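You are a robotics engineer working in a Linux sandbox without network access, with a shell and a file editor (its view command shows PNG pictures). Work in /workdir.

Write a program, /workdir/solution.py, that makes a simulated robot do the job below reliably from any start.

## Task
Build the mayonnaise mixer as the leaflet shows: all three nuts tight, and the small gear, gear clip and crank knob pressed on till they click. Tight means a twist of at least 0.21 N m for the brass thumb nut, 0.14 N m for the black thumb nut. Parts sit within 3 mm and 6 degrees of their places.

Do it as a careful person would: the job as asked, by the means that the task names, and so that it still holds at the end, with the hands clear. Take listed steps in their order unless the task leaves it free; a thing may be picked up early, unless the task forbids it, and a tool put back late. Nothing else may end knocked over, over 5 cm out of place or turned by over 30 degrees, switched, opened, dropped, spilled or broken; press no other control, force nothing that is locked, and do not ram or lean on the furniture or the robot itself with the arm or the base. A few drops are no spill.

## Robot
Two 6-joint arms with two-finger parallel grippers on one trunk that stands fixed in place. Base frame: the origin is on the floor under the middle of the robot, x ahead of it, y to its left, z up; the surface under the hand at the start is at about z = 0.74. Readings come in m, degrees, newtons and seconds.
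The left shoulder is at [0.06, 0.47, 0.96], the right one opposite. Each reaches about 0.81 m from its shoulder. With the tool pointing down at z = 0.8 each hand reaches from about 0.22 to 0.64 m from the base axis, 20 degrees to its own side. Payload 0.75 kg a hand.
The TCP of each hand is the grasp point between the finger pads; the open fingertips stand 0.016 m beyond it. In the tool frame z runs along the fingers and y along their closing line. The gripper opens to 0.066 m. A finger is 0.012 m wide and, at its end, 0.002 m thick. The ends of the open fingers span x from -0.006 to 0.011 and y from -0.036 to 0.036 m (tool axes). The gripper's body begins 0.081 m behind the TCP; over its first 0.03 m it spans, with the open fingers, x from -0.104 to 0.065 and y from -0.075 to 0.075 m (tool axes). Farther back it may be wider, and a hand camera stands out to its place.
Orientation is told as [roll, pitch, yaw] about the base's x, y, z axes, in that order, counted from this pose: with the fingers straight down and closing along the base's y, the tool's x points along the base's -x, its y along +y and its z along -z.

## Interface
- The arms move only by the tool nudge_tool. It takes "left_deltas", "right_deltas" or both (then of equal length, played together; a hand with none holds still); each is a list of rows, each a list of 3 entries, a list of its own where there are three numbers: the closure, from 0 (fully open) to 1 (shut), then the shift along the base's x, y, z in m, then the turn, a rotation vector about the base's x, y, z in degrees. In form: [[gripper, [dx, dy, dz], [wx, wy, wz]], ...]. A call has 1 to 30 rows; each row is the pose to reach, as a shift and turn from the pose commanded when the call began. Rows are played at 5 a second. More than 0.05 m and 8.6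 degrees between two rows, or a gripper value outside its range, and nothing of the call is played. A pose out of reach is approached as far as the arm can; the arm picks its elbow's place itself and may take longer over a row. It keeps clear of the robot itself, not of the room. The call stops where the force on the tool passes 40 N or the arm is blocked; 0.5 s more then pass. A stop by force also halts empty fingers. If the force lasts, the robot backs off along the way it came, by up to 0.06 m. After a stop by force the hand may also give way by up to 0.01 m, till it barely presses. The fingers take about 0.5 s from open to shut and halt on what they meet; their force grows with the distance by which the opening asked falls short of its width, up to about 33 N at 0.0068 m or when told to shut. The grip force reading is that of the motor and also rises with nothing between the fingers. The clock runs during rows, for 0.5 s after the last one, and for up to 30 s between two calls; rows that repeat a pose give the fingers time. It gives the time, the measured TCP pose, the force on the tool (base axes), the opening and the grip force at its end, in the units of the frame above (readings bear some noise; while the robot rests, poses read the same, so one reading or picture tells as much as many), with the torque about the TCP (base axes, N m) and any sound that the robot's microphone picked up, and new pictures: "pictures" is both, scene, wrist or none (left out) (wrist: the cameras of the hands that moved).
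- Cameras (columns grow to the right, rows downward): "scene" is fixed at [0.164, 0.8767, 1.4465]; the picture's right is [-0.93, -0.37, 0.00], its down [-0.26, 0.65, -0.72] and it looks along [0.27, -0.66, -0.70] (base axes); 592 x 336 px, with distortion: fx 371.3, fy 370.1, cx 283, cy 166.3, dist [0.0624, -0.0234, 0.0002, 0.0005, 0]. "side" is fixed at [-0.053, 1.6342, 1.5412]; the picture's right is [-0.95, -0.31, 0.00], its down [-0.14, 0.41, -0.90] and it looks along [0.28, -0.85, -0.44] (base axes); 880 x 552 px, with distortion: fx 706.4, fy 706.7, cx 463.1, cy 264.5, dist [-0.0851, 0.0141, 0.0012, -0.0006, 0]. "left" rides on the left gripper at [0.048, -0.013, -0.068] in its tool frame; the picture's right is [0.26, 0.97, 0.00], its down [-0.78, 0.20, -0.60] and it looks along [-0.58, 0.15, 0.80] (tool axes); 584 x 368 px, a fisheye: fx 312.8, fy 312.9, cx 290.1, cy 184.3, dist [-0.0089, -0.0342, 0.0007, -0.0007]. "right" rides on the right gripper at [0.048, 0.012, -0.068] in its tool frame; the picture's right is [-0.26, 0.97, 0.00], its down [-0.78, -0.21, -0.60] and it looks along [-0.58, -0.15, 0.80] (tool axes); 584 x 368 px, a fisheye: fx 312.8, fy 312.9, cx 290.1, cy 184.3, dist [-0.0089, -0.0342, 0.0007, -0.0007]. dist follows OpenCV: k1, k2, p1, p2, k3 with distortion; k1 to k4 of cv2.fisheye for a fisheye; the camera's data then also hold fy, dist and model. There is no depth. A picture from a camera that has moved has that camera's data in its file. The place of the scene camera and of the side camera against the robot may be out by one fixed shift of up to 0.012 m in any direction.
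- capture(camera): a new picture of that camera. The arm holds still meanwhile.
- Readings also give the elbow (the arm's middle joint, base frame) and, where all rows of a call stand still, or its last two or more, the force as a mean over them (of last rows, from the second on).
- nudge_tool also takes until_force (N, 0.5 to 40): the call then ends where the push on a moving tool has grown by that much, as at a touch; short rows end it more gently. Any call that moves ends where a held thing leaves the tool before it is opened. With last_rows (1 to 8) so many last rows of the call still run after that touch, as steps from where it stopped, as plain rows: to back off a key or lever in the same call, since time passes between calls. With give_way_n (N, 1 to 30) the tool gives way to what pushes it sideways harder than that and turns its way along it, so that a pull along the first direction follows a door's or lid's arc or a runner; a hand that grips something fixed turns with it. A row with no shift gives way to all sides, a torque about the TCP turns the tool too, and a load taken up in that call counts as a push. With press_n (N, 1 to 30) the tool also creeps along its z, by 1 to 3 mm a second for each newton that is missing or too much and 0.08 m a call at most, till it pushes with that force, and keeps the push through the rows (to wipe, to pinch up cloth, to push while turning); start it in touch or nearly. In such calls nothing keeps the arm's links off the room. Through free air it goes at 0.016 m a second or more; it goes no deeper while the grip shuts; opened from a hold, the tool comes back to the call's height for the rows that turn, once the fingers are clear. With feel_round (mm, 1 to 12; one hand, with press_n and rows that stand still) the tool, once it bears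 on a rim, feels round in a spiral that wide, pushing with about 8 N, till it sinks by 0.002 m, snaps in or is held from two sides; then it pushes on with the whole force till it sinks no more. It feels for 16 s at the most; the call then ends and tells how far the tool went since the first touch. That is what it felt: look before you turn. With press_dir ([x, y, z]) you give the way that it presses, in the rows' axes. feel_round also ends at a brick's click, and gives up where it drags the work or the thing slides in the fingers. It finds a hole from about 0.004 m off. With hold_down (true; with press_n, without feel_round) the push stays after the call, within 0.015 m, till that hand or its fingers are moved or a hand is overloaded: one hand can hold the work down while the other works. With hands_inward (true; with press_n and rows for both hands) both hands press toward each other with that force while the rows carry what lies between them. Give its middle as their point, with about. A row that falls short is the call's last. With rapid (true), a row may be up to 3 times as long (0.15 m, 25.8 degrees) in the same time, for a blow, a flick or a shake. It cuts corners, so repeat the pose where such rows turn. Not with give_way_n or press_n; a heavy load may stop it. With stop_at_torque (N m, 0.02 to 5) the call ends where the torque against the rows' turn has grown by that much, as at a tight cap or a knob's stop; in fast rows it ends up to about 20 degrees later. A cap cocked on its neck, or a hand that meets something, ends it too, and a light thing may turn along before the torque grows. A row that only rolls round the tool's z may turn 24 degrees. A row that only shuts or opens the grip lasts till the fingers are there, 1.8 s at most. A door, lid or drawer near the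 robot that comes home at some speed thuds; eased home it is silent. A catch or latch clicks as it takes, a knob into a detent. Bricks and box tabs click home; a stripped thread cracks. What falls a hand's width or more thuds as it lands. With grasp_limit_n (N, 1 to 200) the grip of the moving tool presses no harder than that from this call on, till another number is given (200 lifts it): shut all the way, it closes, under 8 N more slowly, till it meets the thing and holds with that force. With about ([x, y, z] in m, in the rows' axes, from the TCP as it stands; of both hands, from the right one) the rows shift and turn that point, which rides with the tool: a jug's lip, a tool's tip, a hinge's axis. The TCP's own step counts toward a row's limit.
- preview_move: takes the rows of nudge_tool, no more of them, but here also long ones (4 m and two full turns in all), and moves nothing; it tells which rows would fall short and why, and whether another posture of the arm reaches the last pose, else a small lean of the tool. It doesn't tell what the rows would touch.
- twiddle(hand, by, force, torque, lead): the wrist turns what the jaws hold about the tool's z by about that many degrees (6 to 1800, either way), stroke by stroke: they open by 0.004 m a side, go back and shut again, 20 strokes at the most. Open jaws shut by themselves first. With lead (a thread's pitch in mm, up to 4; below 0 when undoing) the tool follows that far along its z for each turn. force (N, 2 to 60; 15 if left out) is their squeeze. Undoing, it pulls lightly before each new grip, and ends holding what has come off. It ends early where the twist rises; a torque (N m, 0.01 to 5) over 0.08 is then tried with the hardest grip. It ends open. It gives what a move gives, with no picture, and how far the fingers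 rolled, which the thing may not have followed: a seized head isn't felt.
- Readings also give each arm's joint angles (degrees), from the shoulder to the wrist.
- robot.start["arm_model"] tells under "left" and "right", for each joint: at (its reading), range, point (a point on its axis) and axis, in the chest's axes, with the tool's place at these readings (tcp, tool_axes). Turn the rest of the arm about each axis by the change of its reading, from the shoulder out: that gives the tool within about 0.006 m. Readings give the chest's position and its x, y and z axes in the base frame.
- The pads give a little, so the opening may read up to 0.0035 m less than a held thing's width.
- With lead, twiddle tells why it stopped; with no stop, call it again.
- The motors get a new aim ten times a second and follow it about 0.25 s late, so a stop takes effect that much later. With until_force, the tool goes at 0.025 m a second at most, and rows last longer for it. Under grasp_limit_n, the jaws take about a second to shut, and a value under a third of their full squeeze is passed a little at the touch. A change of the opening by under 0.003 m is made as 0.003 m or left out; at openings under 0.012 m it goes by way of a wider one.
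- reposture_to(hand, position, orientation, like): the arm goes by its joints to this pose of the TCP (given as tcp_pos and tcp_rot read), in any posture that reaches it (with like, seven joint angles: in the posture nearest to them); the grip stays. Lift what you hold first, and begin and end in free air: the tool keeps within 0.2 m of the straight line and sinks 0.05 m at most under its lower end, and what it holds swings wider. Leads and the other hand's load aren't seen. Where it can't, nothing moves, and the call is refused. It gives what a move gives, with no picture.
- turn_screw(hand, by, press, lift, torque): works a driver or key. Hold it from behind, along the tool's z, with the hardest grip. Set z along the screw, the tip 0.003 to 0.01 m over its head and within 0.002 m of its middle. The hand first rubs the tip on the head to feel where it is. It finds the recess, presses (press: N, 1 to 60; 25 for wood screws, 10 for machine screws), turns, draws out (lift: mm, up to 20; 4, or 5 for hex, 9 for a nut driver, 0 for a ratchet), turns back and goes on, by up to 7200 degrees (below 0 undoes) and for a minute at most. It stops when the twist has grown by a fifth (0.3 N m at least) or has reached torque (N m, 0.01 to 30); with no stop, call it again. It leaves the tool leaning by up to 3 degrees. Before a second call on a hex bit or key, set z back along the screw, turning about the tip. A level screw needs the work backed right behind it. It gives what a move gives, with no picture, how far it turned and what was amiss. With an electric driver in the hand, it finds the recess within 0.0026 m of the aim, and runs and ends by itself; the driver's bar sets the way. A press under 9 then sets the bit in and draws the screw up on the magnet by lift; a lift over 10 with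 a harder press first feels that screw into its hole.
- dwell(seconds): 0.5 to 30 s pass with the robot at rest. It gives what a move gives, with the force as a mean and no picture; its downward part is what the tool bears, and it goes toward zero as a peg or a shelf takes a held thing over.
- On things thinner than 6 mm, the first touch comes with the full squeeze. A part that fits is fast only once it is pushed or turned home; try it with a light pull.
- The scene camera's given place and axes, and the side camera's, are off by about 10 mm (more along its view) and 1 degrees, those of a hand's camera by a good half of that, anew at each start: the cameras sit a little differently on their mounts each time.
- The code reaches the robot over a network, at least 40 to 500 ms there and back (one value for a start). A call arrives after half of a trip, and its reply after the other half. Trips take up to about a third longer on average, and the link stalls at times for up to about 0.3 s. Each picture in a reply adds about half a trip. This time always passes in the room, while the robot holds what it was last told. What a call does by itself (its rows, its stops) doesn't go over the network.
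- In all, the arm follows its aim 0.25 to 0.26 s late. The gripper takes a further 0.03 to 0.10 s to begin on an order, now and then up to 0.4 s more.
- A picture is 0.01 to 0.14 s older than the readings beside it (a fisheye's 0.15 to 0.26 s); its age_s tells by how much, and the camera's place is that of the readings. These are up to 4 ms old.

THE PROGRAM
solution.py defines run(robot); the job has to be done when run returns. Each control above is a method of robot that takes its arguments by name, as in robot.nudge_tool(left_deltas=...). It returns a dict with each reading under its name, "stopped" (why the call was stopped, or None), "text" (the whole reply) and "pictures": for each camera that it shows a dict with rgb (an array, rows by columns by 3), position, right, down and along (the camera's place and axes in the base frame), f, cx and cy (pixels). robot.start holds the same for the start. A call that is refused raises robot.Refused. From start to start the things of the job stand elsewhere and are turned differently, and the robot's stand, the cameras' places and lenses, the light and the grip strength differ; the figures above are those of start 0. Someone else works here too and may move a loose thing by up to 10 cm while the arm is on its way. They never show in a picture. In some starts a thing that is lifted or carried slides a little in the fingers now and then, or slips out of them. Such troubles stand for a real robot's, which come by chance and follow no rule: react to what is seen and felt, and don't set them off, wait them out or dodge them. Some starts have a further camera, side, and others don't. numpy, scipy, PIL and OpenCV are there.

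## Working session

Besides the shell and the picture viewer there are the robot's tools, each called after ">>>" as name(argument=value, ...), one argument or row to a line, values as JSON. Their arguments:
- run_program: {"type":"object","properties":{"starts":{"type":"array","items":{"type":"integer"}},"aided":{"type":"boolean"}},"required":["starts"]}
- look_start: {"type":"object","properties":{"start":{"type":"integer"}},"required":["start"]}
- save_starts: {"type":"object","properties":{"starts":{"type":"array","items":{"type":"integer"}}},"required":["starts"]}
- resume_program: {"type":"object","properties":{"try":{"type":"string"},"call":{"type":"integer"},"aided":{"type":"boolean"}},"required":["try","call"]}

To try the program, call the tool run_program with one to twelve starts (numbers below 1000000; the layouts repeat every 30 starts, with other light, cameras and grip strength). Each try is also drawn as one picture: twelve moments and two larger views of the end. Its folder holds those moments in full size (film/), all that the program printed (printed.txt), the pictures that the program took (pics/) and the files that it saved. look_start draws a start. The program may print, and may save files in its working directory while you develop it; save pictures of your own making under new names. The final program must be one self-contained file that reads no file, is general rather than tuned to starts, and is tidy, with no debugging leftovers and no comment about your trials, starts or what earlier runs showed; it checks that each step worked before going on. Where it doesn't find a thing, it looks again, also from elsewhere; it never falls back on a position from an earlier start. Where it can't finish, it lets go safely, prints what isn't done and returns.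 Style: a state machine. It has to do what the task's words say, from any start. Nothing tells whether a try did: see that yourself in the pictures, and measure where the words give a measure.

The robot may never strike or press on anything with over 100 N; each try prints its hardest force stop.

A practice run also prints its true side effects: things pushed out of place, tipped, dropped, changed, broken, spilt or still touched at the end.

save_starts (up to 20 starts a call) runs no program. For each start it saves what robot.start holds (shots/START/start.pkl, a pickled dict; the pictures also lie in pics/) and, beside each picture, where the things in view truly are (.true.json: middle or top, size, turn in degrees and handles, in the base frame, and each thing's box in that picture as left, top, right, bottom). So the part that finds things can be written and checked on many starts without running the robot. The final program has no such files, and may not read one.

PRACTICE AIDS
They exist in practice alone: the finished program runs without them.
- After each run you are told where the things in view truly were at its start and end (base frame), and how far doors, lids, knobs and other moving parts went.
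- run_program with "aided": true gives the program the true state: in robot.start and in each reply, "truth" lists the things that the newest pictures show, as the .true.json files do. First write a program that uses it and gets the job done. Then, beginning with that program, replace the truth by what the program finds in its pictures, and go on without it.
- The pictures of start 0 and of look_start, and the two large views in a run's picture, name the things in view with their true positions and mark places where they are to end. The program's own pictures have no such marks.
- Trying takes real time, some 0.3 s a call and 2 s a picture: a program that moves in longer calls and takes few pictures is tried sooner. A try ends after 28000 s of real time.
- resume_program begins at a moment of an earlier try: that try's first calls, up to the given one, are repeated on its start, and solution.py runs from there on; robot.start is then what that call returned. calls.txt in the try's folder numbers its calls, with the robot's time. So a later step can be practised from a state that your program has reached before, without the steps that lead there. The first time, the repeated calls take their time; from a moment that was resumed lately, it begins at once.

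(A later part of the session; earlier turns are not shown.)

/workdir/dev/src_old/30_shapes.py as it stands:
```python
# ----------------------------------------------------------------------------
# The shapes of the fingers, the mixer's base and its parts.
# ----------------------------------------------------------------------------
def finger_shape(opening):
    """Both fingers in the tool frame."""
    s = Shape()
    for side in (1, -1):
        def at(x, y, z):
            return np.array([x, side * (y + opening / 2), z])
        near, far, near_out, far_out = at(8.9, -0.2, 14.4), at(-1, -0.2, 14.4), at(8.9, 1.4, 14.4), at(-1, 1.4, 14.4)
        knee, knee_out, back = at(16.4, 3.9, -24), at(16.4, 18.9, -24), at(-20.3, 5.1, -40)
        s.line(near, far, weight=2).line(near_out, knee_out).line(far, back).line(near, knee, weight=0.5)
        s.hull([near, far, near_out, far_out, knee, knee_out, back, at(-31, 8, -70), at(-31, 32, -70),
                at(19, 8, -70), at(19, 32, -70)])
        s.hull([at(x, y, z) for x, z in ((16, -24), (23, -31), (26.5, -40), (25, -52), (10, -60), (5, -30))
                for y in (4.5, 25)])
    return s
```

```bash
cd /workdir && wc -l src/*.py dev/*.py && ls runs
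```

```text
   107 src/10_geometry.py
   323 src/20_vision.py
    75 src/30_shapes.py
   144 src/35_parts.py
   218 src/40_arm.py
   124 src/50_planning.py
    96 src/60_calibration.py
   226 src/65_finding.py
   107 src/70_handling.py
   263 src/80_assembly.py
    49 dev/aid.py
    24 dev/an_lag.py
    50 dev/an_lag2.py
    68 dev/base0.py
    22 dev/build.py
    56 dev/cal_base.py
    18 dev/cal_base2.py
     9 dev/cal_base3.py
    12 dev/cal_base4.py
    29 dev/cal_base5.py
    34 dev/cal_base6.py
    44 dev/cal_finger.py
    86 dev/cal_parts.py
    17 dev/closeups.py
    21 dev/find_test.py
    60 dev/harness.py
    22 dev/label.py
   124 dev/lib.py
     4 dev/m1.py
    18 dev/m2.py
    39 dev/m_close.py
    12 dev/m_data.py
    23 dev/m_stair.py
    15 dev/mont.py
    56 dev/old_arm.py
    20 dev/plan_test.py
    14 dev/t.py
  2629 total
003_start0
004_start0
005_start0
005_start1
005_start6
006_start0
006_start6
007_start0
008_start0
008_start16
008_start22
008_start3
009_start20
009_start28
009_start3
010_start3
011_start3
012_start20
013_start20
014_start20
015_start20
016_start20
017_start0
017_start16
017_start28
018_start30
018_start31
018_start32
018_start33
018_start34
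018_start35
```

```bash
cd /workdir && cat src/10_geometry.py src/20_vision.py
```

```text
from copy import copy
from dataclasses import dataclass

import cv2
import numpy as np
from scipy.spatial import ConvexHull
from scipy.spatial.transform import Rotation

# ----------------------------------------------------------------------------
# Geometry. Lengths are in millimetres and angles in degrees; a pose is a 4 x 4 matrix. Places are told in the
# mixer's frame: its origin is on the tray under the jar's axis, x points to the crank and z up.
# ----------------------------------------------------------------------------
X, Y, Z = np.eye(3)


def unit(v):
    v = np.asarray(v, float)
    return v / np.maximum(np.linalg.norm(v, axis=-1, keepdims=True), 1e-12)


def norm(v):
    return float(np.linalg.norm(v))


def angle(a, b):
    return np.degrees(np.arccos(np.clip((unit(a) * unit(b)).sum(-1), -1, 1)))


def wrap(degrees, period=360.0):
    return (degrees + period / 2) % period - period / 2


def heading(v):
    return np.degrees(np.arctan2(v[..., 1], v[..., 0]))


def pose(at=(0, 0, 0), axes=np.eye(3)):
    T = np.zeros(np.broadcast_shapes(np.shape(at)[:-1], np.shape(axes)[:-2]) + (4, 4))
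    T[..., :3, :3], T[..., :3, 3], T[..., 3, 3] = axes, at, 1
    return T


def shift(x=0.0, y=0.0, z=0.0):
    return pose(np.stack(np.broadcast_arrays(x, y, z), -1))


def spin(axis, degrees):
    """Turns about the axis of that number."""
    a = np.radians(degrees)
    T = np.zeros(np.shape(a) + (4, 4))
    i, j = (axis + 1) % 3, (axis + 2) % 3
    T[..., 3, 3] = T[..., axis, axis] = 1
    T[..., i, i] = T[..., j, j] = np.cos(a)
    T[..., j, i], T[..., i, j] = np.sin(a), -np.sin(a)
    return T


def turn(vector, about=(0, 0, 0)):
    """The turn by a rotation vector about a point."""
    R = cv2.Rodrigues(np.radians(np.asarray(vector, float)))[0]
    return pose(about - R @ np.asarray(about, float), R)


def turn_of(T):
    return Rotation.from_matrix(T[..., :3, :3]).as_rotvec(degrees=True)


def inv(T):
    back = np.swapaxes(T[..., :3, :3], -1, -2)
    return pose(-(back @ T[..., :3, 3:])[..., 0], back)


def apply(T, points):
    points = np.asarray(points, float)
    if T.ndim > 2 and points.ndim > 1:
        return points @ np.swapaxes(T[..., :3, :3], -1, -2) + T[..., None, :3, 3]
    return points @ T[:3, :3].T + T[:3, 3] if T.ndim == 2 else T[..., :3, :3] @ points + T[..., :3, 3]


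def swing(a, b, about=(0, 0, 0)):
    """The shortest turn that takes direction a to direction b."""
    axis = np.cross(a, b)
    if norm(axis) < 1e-9:
        axis = np.cross(a, X if abs(unit(a)[0]) < 0.9 else Y)
    return turn(unit(axis) * angle(a, b), about)


def blend(A, B, share):
    return pose(A[:3, 3] + share * (B[:3, 3] - A[:3, 3]), (turn(share * turn_of(B @ inv(A))) @ A)[:3, :3])


def twist(A, B):
    """The shift and turn that lead from pose B to pose A."""
    return np.concatenate([A[..., :3, 3] - B[..., :3, 3], turn_of(A @ inv(B))], -1)


def gap(A, B):
    """Distance and angle between two poses."""
    step = twist(A, B)
    return norm(step[:3]), norm(step[3:])


def grid(*values):
    """Every combination of the values, as one array for each."""
    return [a.ravel() for a in np.meshgrid(*values, indexing='ij')]


# ----------------------------------------------------------------------------
# Pictures, shapes, and fitting a shape's edges to a picture.
# ----------------------------------------------------------------------------
class View:
    """A picture with its lens and the camera's pose."""

    def __init__(self, picture):
        self.rgb = picture['rgb']
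        self.height, self.width = self.rgb.shape[:2]
        self.focal = np.array([picture['f'], picture.get('fy', picture['f'])])
        self.centre = np.array([picture['cx'], picture['cy']])
        self.dist = np.array(picture.get('dist', np.zeros(5)), float)
        self.fisheye = picture.get('model') == 'fisheye'
        axes = np.column_stack([picture['right'], picture['down'], picture['along']])
        self.pose = pose(np.array(picture['position']) * 1000, Rotation.from_matrix(axes).as_matrix())
        self.smooth = cv2.GaussianBlur(self.rgb.astype(np.float32), (0, 0), 0.6)
        self.blockers = []
        self.cast = np.zeros(2)    # the tint that white has in it
        self.maps = None

    def reduced(self, factor):
        """The same view with fewer pixels."""
        view = copy(self)
        view.smooth = cv2.resize(self.smooth, None, fx=factor, fy=factor, interpolation=cv2.INTER_AREA)
        view.height, view.width = view.smooth.shape[:2]
        view.focal, view.centre, view.maps = self.focal * factor, (self.centre + 0.5) * factor - 0.5, None
        return view

    def project(self, points):
        p = apply(inv(self.pose), points)
        k = self.dist
        if self.fisheye:
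            r = np.hypot(p[..., 0], p[..., 1]) + 1e-9
            t = np.minimum(np.arctan2(r, p[..., 2]), 1.3)
            s = t * t
            flat = p[..., :2] * (t * (1 + s * (k[0] + s * (k[1] + s * (k[2] + s * k[3])))) / r)[..., None]
        else:
            flat = p[..., :2] / np.maximum(p[..., 2:], 1.0)
            s = np.minimum((flat ** 2).sum(-1, keepdims=True), 1.5)
            flat = flat * (1 + s * (k[0] + s * k[1]))
        return flat * self.focal + self.centre

    def rays(self, pixels):
        flat = (np.asarray(pixels, float) - self.centre) / self.focal
        r = np.linalg.norm(flat, axis=-1, keepdims=True) + 1e-9
        k = self.dist if self.fisheye else [self.dist[0], self.dist[1], 0, 0]
        t = r
        for _ in range(12):
            s = np.minimum(t * t, 1.7)
            t = r / (1 + s * (k[0] + s * (k[1] + s * (k[2] + s * k[3]))))
        t = t if self.fisheye else np.arctan(t)
        return np.concatenate([flat / r * np.sin(t), np.cos(t)], -1) @ self.pose[:3, :3].T

    def at_height(self, pixels, z):
        rays = self.rays(pixels)
        return self.pose[:3, 3] + rays * ((z - self.pose[2, 3]) / np.minimum(rays[..., 2:], -1e-3))

    def inside(self, pixels, margin=3):
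        ok = ((pixels >= margin) & (pixels < np.array([self.width, self.height]) - 1 - margin)).all(-1)
        if self.fisheye:
            ok &= np.linalg.norm((pixels - self.centre) / self.focal, axis=-1) < 0.98
        return ok

    def sample(self, pixels, image=None):
        flat = np.asarray(pixels, np.float32).reshape(-1, pixels.shape[-2], 2)
        image = self.smooth if image is None else image
        got = cv2.remap(image, flat[..., 0], flat[..., 1], cv2.INTER_LINEAR, borderMode=cv2.BORDER_REPLICATE)
        return got.reshape(pixels.shape[:-1] + image.shape[2:])


class Shape:
    """Points on a thing's edges, and the solids that hide them. An edge with a radius is seen by its outline."""

    def __init__(self, spacing=1.5):
        self.spacing = spacing
        self.edges = np.zeros((0, 8))    # point, tangent, radius of the rounding, weight
        self.tubes = []
        self.hulls = []
        self.skin = np.zeros((0, 3))    # points on the outside of the solids

    def curve(self, points, tangents, radius=0.0, weight=1.0):
        ones = np.ones(len(points))
        for side in ((1, -1) if np.any(radius) else (1,)):
            rows = np.column_stack([points, unit(tangents) * ones[:, None], side * radius * ones, weight * ones])
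            self.edges = np.vstack([self.edges, rows])
        return self

    def line(self, a, b, radius=0.0, weight=1.0, end_radius=None):
        a, b = np.array(a, float), np.array(b, float)
        count = max(2, int(norm(b - a) / self.spacing + 0.43))
        share = (np.arange(count) + 0.5) / count
        if end_radius is not None:
            radius = radius + share * (end_radius - radius)
        return self.curve(a + share[:, None] * (b - a), b - a, radius, weight)

    def outline(self, corners, z, radius=0.0, weight=1.0):
        for a, b in zip(corners, corners[1:] + corners[:1]):
            self.line((*a, z), (*b, z), radius, weight)
        return self

    def circle(self, r, z, at=(0, 0), radius=0.0, weight=1.0):
        a = np.linspace(0, 2 * np.pi, max(16, int(2 * np.pi * r / self.spacing)), endpoint=False)
        points = np.column_stack([at[0] + r * np.cos(a), at[1] + r * np.sin(a), z + 0 * a])
        return self.curve(points, np.column_stack([-np.sin(a), np.cos(a), 0 * a]), radius, weight)

    def tube(self, r, z0, z1, at=(0, 0), bore=0.0, opaque=True):
        self.tubes.append((at[0], at[1], z0, z1, r, bore, opaque))
        a, z = grid(np.linspace(0, 2 * np.pi, 8 if r < 10 else 16, endpoint=False), np.linspace(z0, z1, 2 + int((z1 - z0) / 30)))
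        self.skin = np.vstack([self.skin, np.column_stack([at[0] + r * np.cos(a), at[1] + r * np.sin(a), z])])
        return self

    def rod(self, r, z0, z1, at=(0, 0), bore=0.0, weight=1.0):
        return self.line((*at, z0), (*at, z1), r, weight).tube(r, z0, z1, at, bore)

    def teeth(self, count, root, tip, height, foot=2.1, point=0.45):
        """A gear's teeth, the first of them along x."""
        for T in spin(2, np.arange(count) * 360 / count):
            for side in (1, -1):
                self.line(*apply(T, [(root, side * foot, height), (tip, side * point, height)]))
            self.line(*apply(T, [(tip, 0, 0), (tip, 0, height - 2)]), weight=0.3)
        return self.tube(tip - 1.5, 0, height).tube(tip, 0, height, opaque=False)

    def hull(self, corners):
        self.hulls.append(np.unique(ConvexHull(corners).equations.round(6), axis=0))
        self.skin = np.vstack([self.skin, corners])
        return self

    def box(self, x0, x1, y0, y1, z0, z1):
        return self.hull([(x, y, z) for x in (x0, x1) for y in (y0, y1) for z in (z0, z1)])

    def add(self, other, T=np.eye(4)):
        """Takes in another shape that stands upright at that pose."""
        R = T[:3, :3]
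        self.edges = np.vstack([self.edges, np.column_stack([apply(T, other.edges[:, :3]), other.edges[:, 3:6] @ R.T, other.edges[:, 6:]])])
        self.skin = np.vstack([self.skin, apply(T, other.skin)])
        for x, y, z0, z1, *rest in other.tubes:
            foot = apply(T, (x, y, z0))
            self.tubes.append((*foot, foot[2] + z1 - z0, *rest))
        self.hulls += [planes @ inv(T) for planes in other.hulls]
        return self

    def contour(self, eye):
        """The edge points as seen from the eye, all in the shape's own frame."""
        points, tangents, radius = self.edges[:, :3], self.edges[:, 3:6], self.edges[:, 6:7]
        to_eye = eye - points
        to_eye -= (to_eye * tangents).sum(1, keepdims=True) * tangents
        share = np.minimum(np.abs(radius) / (np.linalg.norm(to_eye, axis=1, keepdims=True) + 1e-9), 0.999)
        to_eye = unit(to_eye)
        return points + np.abs(radius) * share * to_eye + radius * np.sqrt(1 - share ** 2) * np.cross(tangents, to_eye)

    def hides(self, points, eye, skin=0.25):
        """Which points are hidden from the eye. The solids are taken smaller by the skin."""
        way = eye - points
        way = np.where(np.abs(way) < 1e-9, 1e-9, way)
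        hidden = np.zeros(len(points), bool)
        for x, y, z0, z1, r, bore, _ in (tube for tube in self.tubes if tube[6]):
            p, w = points[:, :2] - (x, y), way[:, :2]
            a, b = (w * w).sum(1), (p * w).sum(1)
            root = np.sqrt(np.maximum(b * b - a * ((p * p).sum(1) - (r - skin) ** 2), 0))
            low, high = (z0 + skin - points[:, 2]) / way[:, 2], (z1 - skin - points[:, 2]) / way[:, 2]
            enter = np.maximum(np.maximum((-b - root) / a, np.minimum(low, high)), 0)
            leave = np.minimum(np.minimum((-b + root) / a, np.maximum(low, high)), 1)
            out = np.maximum(*(np.linalg.norm(p + t[:, None] * w, axis=1) for t in (enter, leave)))
            hidden |= (enter < leave) & (out > (bore + skin if bore else -1))
        for planes in self.hulls:
            rate = way @ planes[:, :3].T
            t = -(points @ planes[:, :3].T + planes[:, 3] + skin) / np.where(np.abs(rate) < 1e-9, 1e-9, rate)
            hidden |= np.where(rate < 0, t, 0).max(1, initial=0) < np.where(rate >= 0, t, 1).min(1, initial=1)
        return hidden

    def distance(self, points, opaque=False):
        """How far the points are from the solids; below zero inside."""
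        least = np.full(points.shape[:-1], np.inf)
        for x, y, z0, z1, r, bore, _ in (tube for tube in self.tubes if tube[6] or not opaque):
            out = np.hypot(points[..., 0] - x, points[..., 1] - y)
            aside = np.maximum(out - r, bore - out) if bore else out - r
            along = np.maximum(z0 - points[..., 2], points[..., 2] - z1)
            least = np.minimum(least, np.where((aside > 0) & (along > 0), np.hypot(aside, along), np.maximum(aside, along)))
        for planes in self.hulls:
            least = np.minimum(least, (points @ planes[:, :3].T + planes[:, 3]).max(-1))
        return least


def hidden_in(view, points, others=()):
    """Which points are hidden by the fingers or by other (shape, pose) pairs."""
    eye = view.pose[:3, 3]
    hidden = np.zeros(len(points), bool)
    for shape, T in [(shape, view.pose @ T) for shape, T in view.blockers] + list(others):
        back = inv(T)
        hidden |= shape.hides(apply(back, points), apply(back, eye), skin=-0.8)
    return hidden


def in_the_way(views, shape, T, others):
    """Those of the other (shape, pose) pairs that may hide some of the shape."""
    def ball(shape, T):
        return apply(T, (shape.skin.min(0) + shape.skin.max(0)) / 2), norm(np.ptp(shape.skin, axis=0)) / 2
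    middle, size = ball(shape, T)
    lines = np.concatenate([np.linspace(middle, view.pose[:3, 3], 20) for view in views])
    return [other for other in others if np.linalg.norm(lines - ball(*other)[0], axis=1).min() < ball(*other)[1] + size + 10]


def seen_edges(view, shape, T, others=()):
    """The shape's visible edge points: their numbers, places in its frame, pixels and normals in the picture."""
    eye = apply(inv(T), view.pose[:3, 3])
    points = shape.contour(eye)
    pixels = view.project(apply(T, points))
    along = view.project(apply(T, points + 0.2 * shape.edges[:, 3:6])) - pixels
    ok = view.inside(pixels) & (np.linalg.norm(along, axis=1) * np.linalg.norm(points - eye, axis=1) > 12)
    ok[ok] = ~shape.hides(points[ok], eye)
    ok[ok] = ~hidden_in(view, apply(T, points[ok]), others)
    return np.flatnonzero(ok), points[ok], pixels[ok], unit(along[ok])[:, ::-1] * (1, -1)


def edges_across(view, pixels, normals, reach):
    """Along each normal: the offsets in pixels at which the picture has an edge, and how clear each is (0 to 1)."""
    steps = np.arange(-reach - 1, reach + 1.01, 0.5)
    line = pixels[:, None] + steps[None, :, None] * normals[:, None]
    aside = 1.2 * normals[:, None, ::-1] * (1, -1)
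    left, middle, right = (view.sample(line + side * aside) for side in (-1, 0, 1))
    profile = (left + middle + right) / 3
    slope = np.linalg.norm(profile[:, 2:] - profile[:, :-2], axis=2)
    skew = np.linalg.norm(right - left, axis=2)[:, 2:-2] / 2.4
    before, here, after = slope[:, :-2], slope[:, 1:-1], slope[:, 2:]
    peak = (here >= before) & (here > after)
    offsets = steps[2:-2] + 0.25 * (before - after) / np.where(peak, before - 2 * here + after, -1e9)
    strength = np.maximum(here - 1.5 * skew - 1.5, 0) * peak
    return offsets, strength / (strength + 10)


@dataclass
class Fit:
    pose: np.ndarray
    score: float       # the share of the expected edges that the picture has
    count: int
    spread: np.ndarray    # covariance of shift and turn, in the shape's axes


def nudged(T, step, pivot):
    return T @ shift(*step[:3]) @ turn(step[3:], pivot)


def fit_shape(views, shape, guess, doubt, reach=6.0, others=(), start=None, pivot=(0, 0, 0), axes=np.eye(3)):
    """Moves the shape so that its edges lie on those of the pictures. Doubt: how far the guess may be off along
    and about the given axes of its own; reach: how far, in pixels, the start may be off. Where there are several pictures,
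    each may slide a little, as its camera's place isn't known exactly."""
    T = guess if start is None else start
    others = in_the_way(views, shape, T, others)
    pivot = np.asarray(pivot, float)
    slack = [(len(views) > 1) * 0.7 * view.focal[0] / norm(view.pose[:3, 3] - T[:3, 3]) for view in views]
    prior = np.diag(1 / np.square(np.r_[doubt, np.repeat(slack, 2)] + 1e-3))
    prior[:6, :6] = np.kron(np.eye(2), axes) @ prior[:6, :6] @ np.kron(np.eye(2), axes.T)
    slides = np.zeros((len(views), 2))
    result = Fit(T, 0.0, 0, np.linalg.inv(prior)[:6, :6])
    for width in sorted({reach, *(w for w in (8.0, 4.0, 2.5, 2.0) if w < reach)}, reverse=True):
        rows = []
        for k, view in enumerate(views):
            index, points, pixels, normals = seen_edges(view, shape, T, others)
            if len(index) >= 8:
                rate = ((view.project(apply(T, points + 0.01 * np.eye(3)[:, None])) - pixels) * normals).sum(2).T / 0.01
                slopes = np.column_stack([rate, np.radians(np.cross(points - pivot, rate)), np.kron(np.eye(len(views))[k], normals)])
                rows.append((*edges_across(view, pixels + slides[k], normals, np.ceil(width + 1)), slopes,
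                             shape.edges[index, 7] * min(1.0, 150 / len(index))))
        if not rows:
            return result
        offsets, clear, slopes, weights = (np.concatenate(column) for column in zip(*rows))
        off = inv(guess) @ T
        so_far = np.r_[apply(off, pivot) - pivot, turn_of(off), slides.ravel()]
        step = np.zeros(len(prior))
        for sigma in np.geomspace(width / 2, max(width / 4.5, 0.45), 5):
            miss = offsets - (slopes @ step)[:, None]
            likely = clear * np.exp(-0.5 * (miss / sigma) ** 2)
            total = likely.sum(1)
            trust = weights / (total + 0.25) / sigma ** 2
            normal = (slopes * (trust * total)[:, None]).T @ slopes + prior
            step += np.linalg.solve(normal, slopes.T @ (trust * (likely * miss).sum(1)) - prior @ (so_far + step))
        T, slides = nudged(T, step[:6], pivot), slides + step[6:].reshape(-1, 2)
        found = (np.minimum(1.6 * clear, 1) * np.exp(-0.5 * ((offsets - (slopes @ step)[:, None]) / 0.8) ** 2)).max(1)
        result = Fit(T, float(found @ weights / weights.sum()), len(weights), np.linalg.inv(normal)[:6, :6])
    return result


def edge_maps(view):
    """For eight directions: how clearly the picture has an edge across that direction at or next to each pixel."""
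    if view.maps is None:
        dx, dy = (cv2.Sobel(view.smooth, cv2.CV_32F, a, 1 - a) / 8 for a in (1, 0))
        xx, xy, yy = (dx * dx).sum(2), (dx * dy).sum(2), (dy * dy).sum(2)
        view.maps = []
        for a in np.arange(8) * np.pi / 8:
            c, s = np.float32(np.cos(a)), np.float32(np.sin(a))
            across = np.maximum(c * c * xx + 2 * c * s * xy + s * s * yy, 0)
            strength = np.maximum(np.sqrt(across) - 1.5 * np.sqrt(np.maximum(xx + yy - across, 0)) - 2, 0)
            view.maps.append(cv2.GaussianBlur(cv2.dilate(strength / (strength + 8), np.ones((3, 3))), (0, 0), 1.0))
    return view.maps


def match_map(view, shape, T, radius, others=()):
    """How well the shape's outline matches when it is slid over the picture by up to so many pixels, and the
    share of its edge points that is in sight."""
    index, _, pixels, normals = seen_edges(view, shape, T, others)
    total = np.zeros((2 * radius + 1,) * 2, np.float32)
    if len(index) < 8:
        return total, 0.0
    maps, skip = edge_maps(view), max(1, len(index) // (30 + 3 * radius))
    bins = np.round(np.arctan2(normals[:, 1], normals[:, 0]) * 8 / np.pi).astype(int) % 8
    weights = shape.edges[index, 7]
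    for (u, v), k, weight in zip((np.round(pixels[::skip]).astype(int) - radius).tolist(), bins[::skip], weights[::skip].tolist()):
        patch = maps[k][max(v, 0):v + 2 * radius + 1, max(u, 0):u + 2 * radius + 1]
        total[max(-v, 0):max(-v, 0) + patch.shape[0], max(-u, 0):max(-u, 0) + patch.shape[1]] += weight * patch
    return total / weights[::skip].sum(), len(index) / len(shape.edges)


def slide_shape(view, shape, T, radius):
    """The score and the pose at which the shape's outline matches best when it is slid over the picture."""
    total, share = match_map(view, shape, T, radius)
    if not share:
        return 0.0, T
    _, points, pixels, _ = seen_edges(view, shape, T)
    middle, distance = pixels.mean(0), np.linalg.norm(apply(T, points) - view.pose[:3, 3], axis=1).mean()
    slid = middle + np.array(np.unravel_index(total.argmax(), total.shape))[::-1] - radius
    return float(total.max()), pose(distance * (view.rays(slid) - view.rays(middle))) @ T
```

```bash
cd /workdir && cat src/30_shapes.py src/35_parts.py
```

```text
# ----------------------------------------------------------------------------
# The shapes of the gripper, the mixer's base and what stands round it.
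# ----------------------------------------------------------------------------
FINGERTIP, FULL_OPENING = 16.0, 66.0
POSTS = ((-15, 85), (-15, -85), (93.8, 0))
TABLE_TOP, BASE_TOP, POST_TOP, STUD_TOP = -12.0, 18.0, 108.0, 129.1


def finger_shape(opening):
    """Both fingers in the tool frame, as they look."""
    s = Shape()
    for side in (1, -1):
        def at(x, y, z):
            return np.array([x, side * (y + opening / 2), z])
        near, far, near_out, far_out = at(8.9, -0.2, 14.4), at(-1, -0.2, 14.4), at(8.9, 1.4, 14.4), at(-1, 1.4, 14.4)
        knee, knee_out, back = at(16.4, 3.9, -24), at(16.4, 18.9, -24), at(-20.3, 5.1, -40)
        s.line(near, far, weight=2).line(near_out, knee_out).line(far, back).line(near, knee, weight=0.5)
        s.hull([near, far, near_out, far_out, knee, knee_out, back, at(-31, 8, -70), at(-31, 32, -70),
                at(19, 8, -70), at(19, 32, -70)])
        s.hull([at(x, y, z) for x, z in ((16, -24), (23, -31), (26.5, -40), (25, -52), (10, -60), (5, -30))
                for y in (4.5, 25)])
    return s


def gripper_points(opening):
    """Points on the outside of the gripper in the tool frame, each with the room that it needs round it."""
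    points = []
    for z in (16, 12, 7, 1, -7, -15, -24, -33, -43, -55, -68):
        x0, x1, y0, y1, room = (np.interp(-z, (-16, 0, 24, 40, 70), ends) for ends in (
            (-6, -7, -15, -21, -31), (9, 12, 16.5, 26.5, 26.5), (0, 0, 4, 5, 8), (2, 8, 19, 27, 40), (0, 0, 1, 2, 4)))
        points += [(x, side * (y + opening / 2), z, room) for x in (x0, (x0 + x1) / 2, x1) for y in (y0, y1) for side in (1, -1)]
    for xs, ys, zs in (((-28, 0, 28), np.linspace(-75, 75, 7), (-83, -112)), ((-104, -80, -55), (-24, 0, 24), (-83, -130)),
                       ((34, 64), (-33, 0, 33), (-62, -98)), ((-35, 35), (-35, 35), (-145, -180, -215))):
        points += zip(*grid(xs, ys, zs, [8]))
    return np.array(points)


def base_shape():
    s = Shape(4.0).outline([(-74, -104.2), (114.2, -104.2), (114.2, 104.2), (-74, 104.2)], 16.6)
    s.box(-74, 114.2, -104.2, 104.2, 0, 16.6).tube(60.3, 16, 22.5, bore=56.9)
    s.spacing = 2.5
    s.circle(56.9, 22.5, weight=0.5).circle(60.3, 22.5, weight=0.5).circle(56.9, 17, weight=0.5).circle(60.3, 17, weight=0.5)
    s.spacing = 1.5
    for at in POSTS:
        s.rod(8.7, BASE_TOP, POST_TOP, at, weight=0.5).circle(8.7, POST_TOP, at)
    for at in POSTS[:2]:
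        s.rod(3.75, POST_TOP, STUD_TOP - 1, at).circle(3.05, STUD_TOP, at, weight=0.5)
    return s


def tray_shape():
    s = Shape(8.0).box(-169.3, 129.3, -399.3, 399.3, TABLE_TOP, -0.7)
    for z in (-0.7, TABLE_TOP):
        s.outline([(-169.3, -399.3), (129.3, -399.3), (129.3, 399.3), (-169.3, 399.3)], z)
    return s


def stand_shapes():
    """The holders on the tray."""
    stands = [(x, y, r, h) for x, r, h in ((-54.7, 10.8, 11.7), (-121.7, 8.1, 23.7)) for y in (275, 340)]
    stands += [(-79.8, 180, 9.9, 21.7), (-125, 65, 3.9, 15)]
    return [Shape().rod(r, 0, h, (x, y), weight=0.5).circle(r, h, (x, y), weight=0.5) for x, y, r, h in stands]


def furniture(robot_at):
    """What the hands keep clear of besides the parts: table, tray, base, holders, leaflet, and the robot's plate."""
    leaflet = Shape().hull([(x, y, z) for x, z in ((190, -12), (270, 270), (400, 270), (400, -12)) for y in (-330, 330)])
    shapes = [Shape().box(-900, 600, -1200, 1200, -200, TABLE_TOP), Shape().box(-170, 130, -400, 400, -200, 0), BASE, *STANDS, leaflet]
    return [(shape, np.eye(4)) for shape in shapes] + [(Shape().box(-300, 172, -610, 610, 600, 845), pose(robot_at))]


BASE, STANDS = base_shape(), stand_shapes()
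FIXTURE = tray_shape().add(BASE)


# ----------------------------------------------------------------------------
# The parts: how they look, where the fingers may take them, and where they go.
# ----------------------------------------------------------------------------
@dataclass
class Grip:
    pose: np.ndarray    # of the tool, in the part's frame
    touch: np.ndarray    # the point between the pads, in the part's frame
    width: float
    opening: float
    cost: float


def grips(touch, width, ways=(0,), most_lean=60, cost=0.0, depths=(10, 6), slacks=(14, 7), floor=-99.0):
    """The ways to take a part at one spot: closing across each of these ways, leaning, more or less deep, but
    with no corner of the fingertips under the floor."""
    found = []
    for lean in (lean for a in (0, 10, 20, 28, 36, 44, 52, 60, 68, 76, 84, 92) if a <= most_lean for lean in {a, -a}):
        sin, cos = abs(np.sin(np.radians(lean))), max(np.cos(np.radians(lean)), 0.01)
        deepest = (touch[2] - floor - 7.5 * sin) / cos
        for depth in sorted({min(depth, deepest) for depth in depths if deepest > 1}):
            found += [Grip(pose(touch) @ spin(2, way) @ spin(1, 180 + lean) @ shift(x=-1.5, z=depth - FINGERTIP), np.array(touch, float),
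                           width, min(width + slack, FULL_OPENING), cost + (lean / 55) ** 2 + 2 / (depth + 1) + 4 / slack)
                      for way in ways for slack in slacks]
    return found


class Part:
    """A kind of part. Its frame has z along its axis, from its lower end. Its tint is the logarithm of red and of
    blue over green, its tilts are those that it may rest at, and its period is the turn that leaves it the same."""

    def __init__(self, name, shape, grips, tint=None, tilts=(0,), period=0.0):
        self.name, self.shape, self.grips, self.tint, self.tilts, self.period = name, shape, grips, tint, tilts, period
        low, high = shape.skin.min(0), shape.skin.max(0)
        self.size = norm(high - low)
        points = np.column_stack(grid(*np.linspace(low, high, 24).T))
        core = points[shape.distance(points, opaque=True) < -1.2]
        self.middle, self.core = core.mean(0), core[::1 + len(core) // 150]
        self.spins = spin(2, np.arange(0, 360, period or 15))


def jar():
    s = Shape(3).circle(55.2, 74.5).circle(51.2, 74.5).circle(51.2, 3.2).circle(55.2, 0, weight=0.5).line((0, 0, 0), (0, 0, 74), 55.2)
    s.tube(55.2, 0, 75, bore=51.2, opaque=False).tube(55.2, 0, 3.2, opaque=False)
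    s.spacing = 1
    s.rod(9.05, 3.2, 25.3).circle(9.05, 25.3).circle(6.1, 25.3).circle(9.05, 3.2, weight=0.5)
    return Part('jar', s, grips((53.2, 0, 62), 4, (90, 270), 52, depths=(12,), slacks=(20,)))


def beater():
    s = Shape(1).rod(3.75, 76.9, 109.5).circle(2.75, 111).rod(3.75, 0, 57.6, weight=0.4).tube(2.75, 109, 111)
    s.rod(6.8, 57.6, 76.9).circle(6.8, 76.9).circle(6.8, 57.6, weight=0.5).tube(36, 5, 52, opaque=False)
    s.spacing = 2.5
    for T in spin(2, np.arange(6) * 60):
        for a, b in (((6, 0, 59.9), (33.2, 0, 49.7)), ((35.2, 0, 44.7), (35.2, 0, 8.4)), ((32.2, 0, 5.4), (22, 0, 5.4))):
            s.line(*apply(T, [a, b]), 0.9, weight=0.5)
    return Part('beater', s, grips((0, 0, 70), 13.6, (0, 15, 30, 45), depths=(7,), slacks=(16,)), period=60)


def collar():
    s = Shape(2.5).circle(58.2, 13.4).circle(44.1, 13.4).circle(58.2, 6.9).circle(44.1, 0, weight=0.6).circle(49, 0, weight=0.5)
    s.tube(58.2, 6.9, 13.4, bore=44.1).tube(49, 0, 8, bore=44.1)
    return Part('collar', s, grips((51.1, 0, 10), 14.1, (90, 270), 52, depths=(8, 4)), (0.48, -0.53), (0, 11))


def deck():
    corners = [(-45.1, -100.2), (12.1, -100.2), (12.1, -22.1), (114.2, -22.1), (114.2, 22.1), (12.1, 22.1), (12.1, 100.2), (-45.1, 100.2)]
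    s = Shape(2.5).outline(corners, 9.8).outline(corners, 0, weight=0.4).box(-45.1, 12.1, -100.2, 100.2, 0, 9.8).box(7, 114.2, -22.1, 22.1, 0, 9.8)
    s.spacing = 1.2
    for side in (1, -1):
        s.circle(8, 9.8, (-15, side * 85)).circle(15, 9.8, (-28, side * 24)).circle(8.65, 9.8, (-28, side * 24))
    s.circle(8, 9.8)
    for x, top in ((33.1, 28), (93.8, 42)):
        s.rod(3.85, 9.8, top - 1, (x, 0)).circle(3.15, top, (x, 0), weight=0.5)
    across_bar = [grip for y in (38, -38) for grip in grips((-16.5, y, 5), 57.2, (90, 270), 52, 0.5, (9,), (14,))]
    return Part('deck', s, grips((26, 0, 5), 44.2, (0, 180), 52, depths=(9,)) + across_bar, (0.04, -0.11), period=360)


def nut(name, r, tint, tilts):
    s = Shape(1).circle(r, 15).circle(r, 5.5).rod(r, 5.5, 15).circle(4.35, 15)
    s.rod(8.5, 0, 5.5, weight=0.5).circle(8.5, 0, weight=0.5).circle(4.35, 0, weight=0.5)
    return Part(name, s, grips((0, 0, 10.5), 2 * r, most_lean=92, depths=(7, 3.5), floor=2), tint, tilts)


def small_gear():
    s = Shape(1).teeth(10, 9.6, 15, 10, 2.2, 0.6).rod(8.4, 10, 20.2).circle(8.4, 20.2)
    return Part('small gear', s, grips((0, 0, 17.5), 16.8, (0, 18), 44, depths=(6,), slacks=(16, 8), floor=11.3)
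                + grips((0, 0, 7.5), 28.8, (0,), 36, 0.5, depths=(6,), floor=1.3), GREY, (0, 20, 39), 36)


def middle_gear():
    s = Shape(1.3).teeth(16, 17, 22.3, 9.7, 2.1, 0.56).circle(4.35, 9.7, weight=2)
    return Part('middle gear', s, grips((0, 0, 7.5), 44, (0, 11.25), depths=(6,), floor=1.3), (-0.45, 0.48), (0, 10, 21, 33), 22.5)


def clip():
    s = Shape(0.8).rod(8.5, 0, 11.8).circle(8.5, 0).circle(8.5, 11.8).circle(6.5, 13.9).tube(6.5, 11, 13.9).circle(4, 0, weight=0.5)
    return Part('clip', s, grips((0, 0, 8.5), 17, depths=(7,), floor=1.5), GREY)


def large_gear():
    s = Shape(2).teeth(32, 37.5, 42.4, 10, 2.1, 0.6)
    s.spacing = 1
    s.rod(11.8, 10, 22).circle(11.8, 22).circle(11.8, 10, weight=0.5).circle(4.4, 22).rod(4.1, 10, 21, CRANK_PIN).circle(3.6, 21.6, CRANK_PIN)
    return Part('large gear', s, grips((0, 0, 19), 23.6, range(0, 360, 15), depths=(7,), slacks=(12,), floor=11.3), (1.2, -0.13), (0, 12), 360)


def knob():
    s = Shape(1).rod(8.5, 0, 30).line((0, 0, 30), (0, 0, 36), 8.5, end_radius=11.5).rod(11.5, 36, 49.5).tube(8.5, 29, 37)
    s.circle(8.5, 0).circle(5.5, 0).circle(11.5, 36, weight=0.5).circle(9.8, 49.5, radius=1.7).tube(9.8, 49, 50).tube(9.8, 49, 51.2, opaque=False)
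    return Part('knob', s, grips((0, 0, 42), 23, most_lean=92) + grips((0, 0, 21), 17, most_lean=92, cost=0.3, depths=(6,)), (0.25, -0.39), (0, 85))


def dripper(name, tint):
    s = Shape(1.3).rod(14.9, 11.1, 53.6).circle(14.9, 53.6).circle(11.5, 53.6).circle(14.9, 11.1).rod(4.9, 0, 11.1).circle(4.9, 0)
    return Part(name, s, grips((0, 0, 42), 29.8, most_lean=92, depths=(11, 7)) + grips((0, 0, 26), 29.8, most_lean=92, cost=0.3, depths=(9,)), tint, (0, 90))


def needle():
    s = Shape(1).rod(1.6, 0, 46.7, weight=0.7).rod(7.8, 46.7, 58.2).circle(7.8, 46.7).circle(7.8, 58.2, weight=0.7)
    s.circle(5.8, 60.1, weight=0.7).tube(5.8, 57, 60.1)
    return Part('needle', s, grips((0, 0, 53), 15.6, most_lean=92, depths=(6, 4, 2)), GREY, (0, 70, 83, 96, 109, 180))


def leaflet():
    """The leaflet on its easel, with the lines that are printed on it."""
    def at(y, up):
        return up * 0.5, y, up * 0.866
    s = Shape(5).hull([at(y, up) for y in (211, -211) for up in (0, 305)] + [(170, 211, 0), (170, -211, 0)])
    for y, low, high, weight in ((211, 3, 305, 0.5), (-211, 3, 305, 0.5), (120, 12, 276, 0.5), (39, 12, 276, 0.5), (-108, 17, 78, 4), (-177, 17, 78, 4)):
        s.line(at(y, low), at(y, high), weight=weight)
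    for up, left, right, weight in ((3, 211, -211, 1), (100, 201, -201, 0.5), (17, -108, -177, 4), (78, -108, -177, 4)):
        s.line(at(left, up), at(right, up), weight=weight)
    board = Part('leaflet', s, [], period=360)
    board.middle, board.size = np.array(at(-142, 48)), 180
    return board


CRANK_PIN, GREY = (29.1, 0), (0.01, 0.0)
PARTS = {part.name: part for part in (
    jar(), beater(), collar(), deck(), nut('brass nut', 14.7, (0.28, -1.08), (0, 23, 40, 57, 73, 90)), small_gear(), middle_gear(), clip(), large_gear(),
    nut('black nut', 13.3, GREY, (0,)), knob(), dripper('oil dripper', (0.25, -1.5)), dripper('lemon dripper', (-0.55, -0.91)), needle())}
LEAFLET = leaflet()
```

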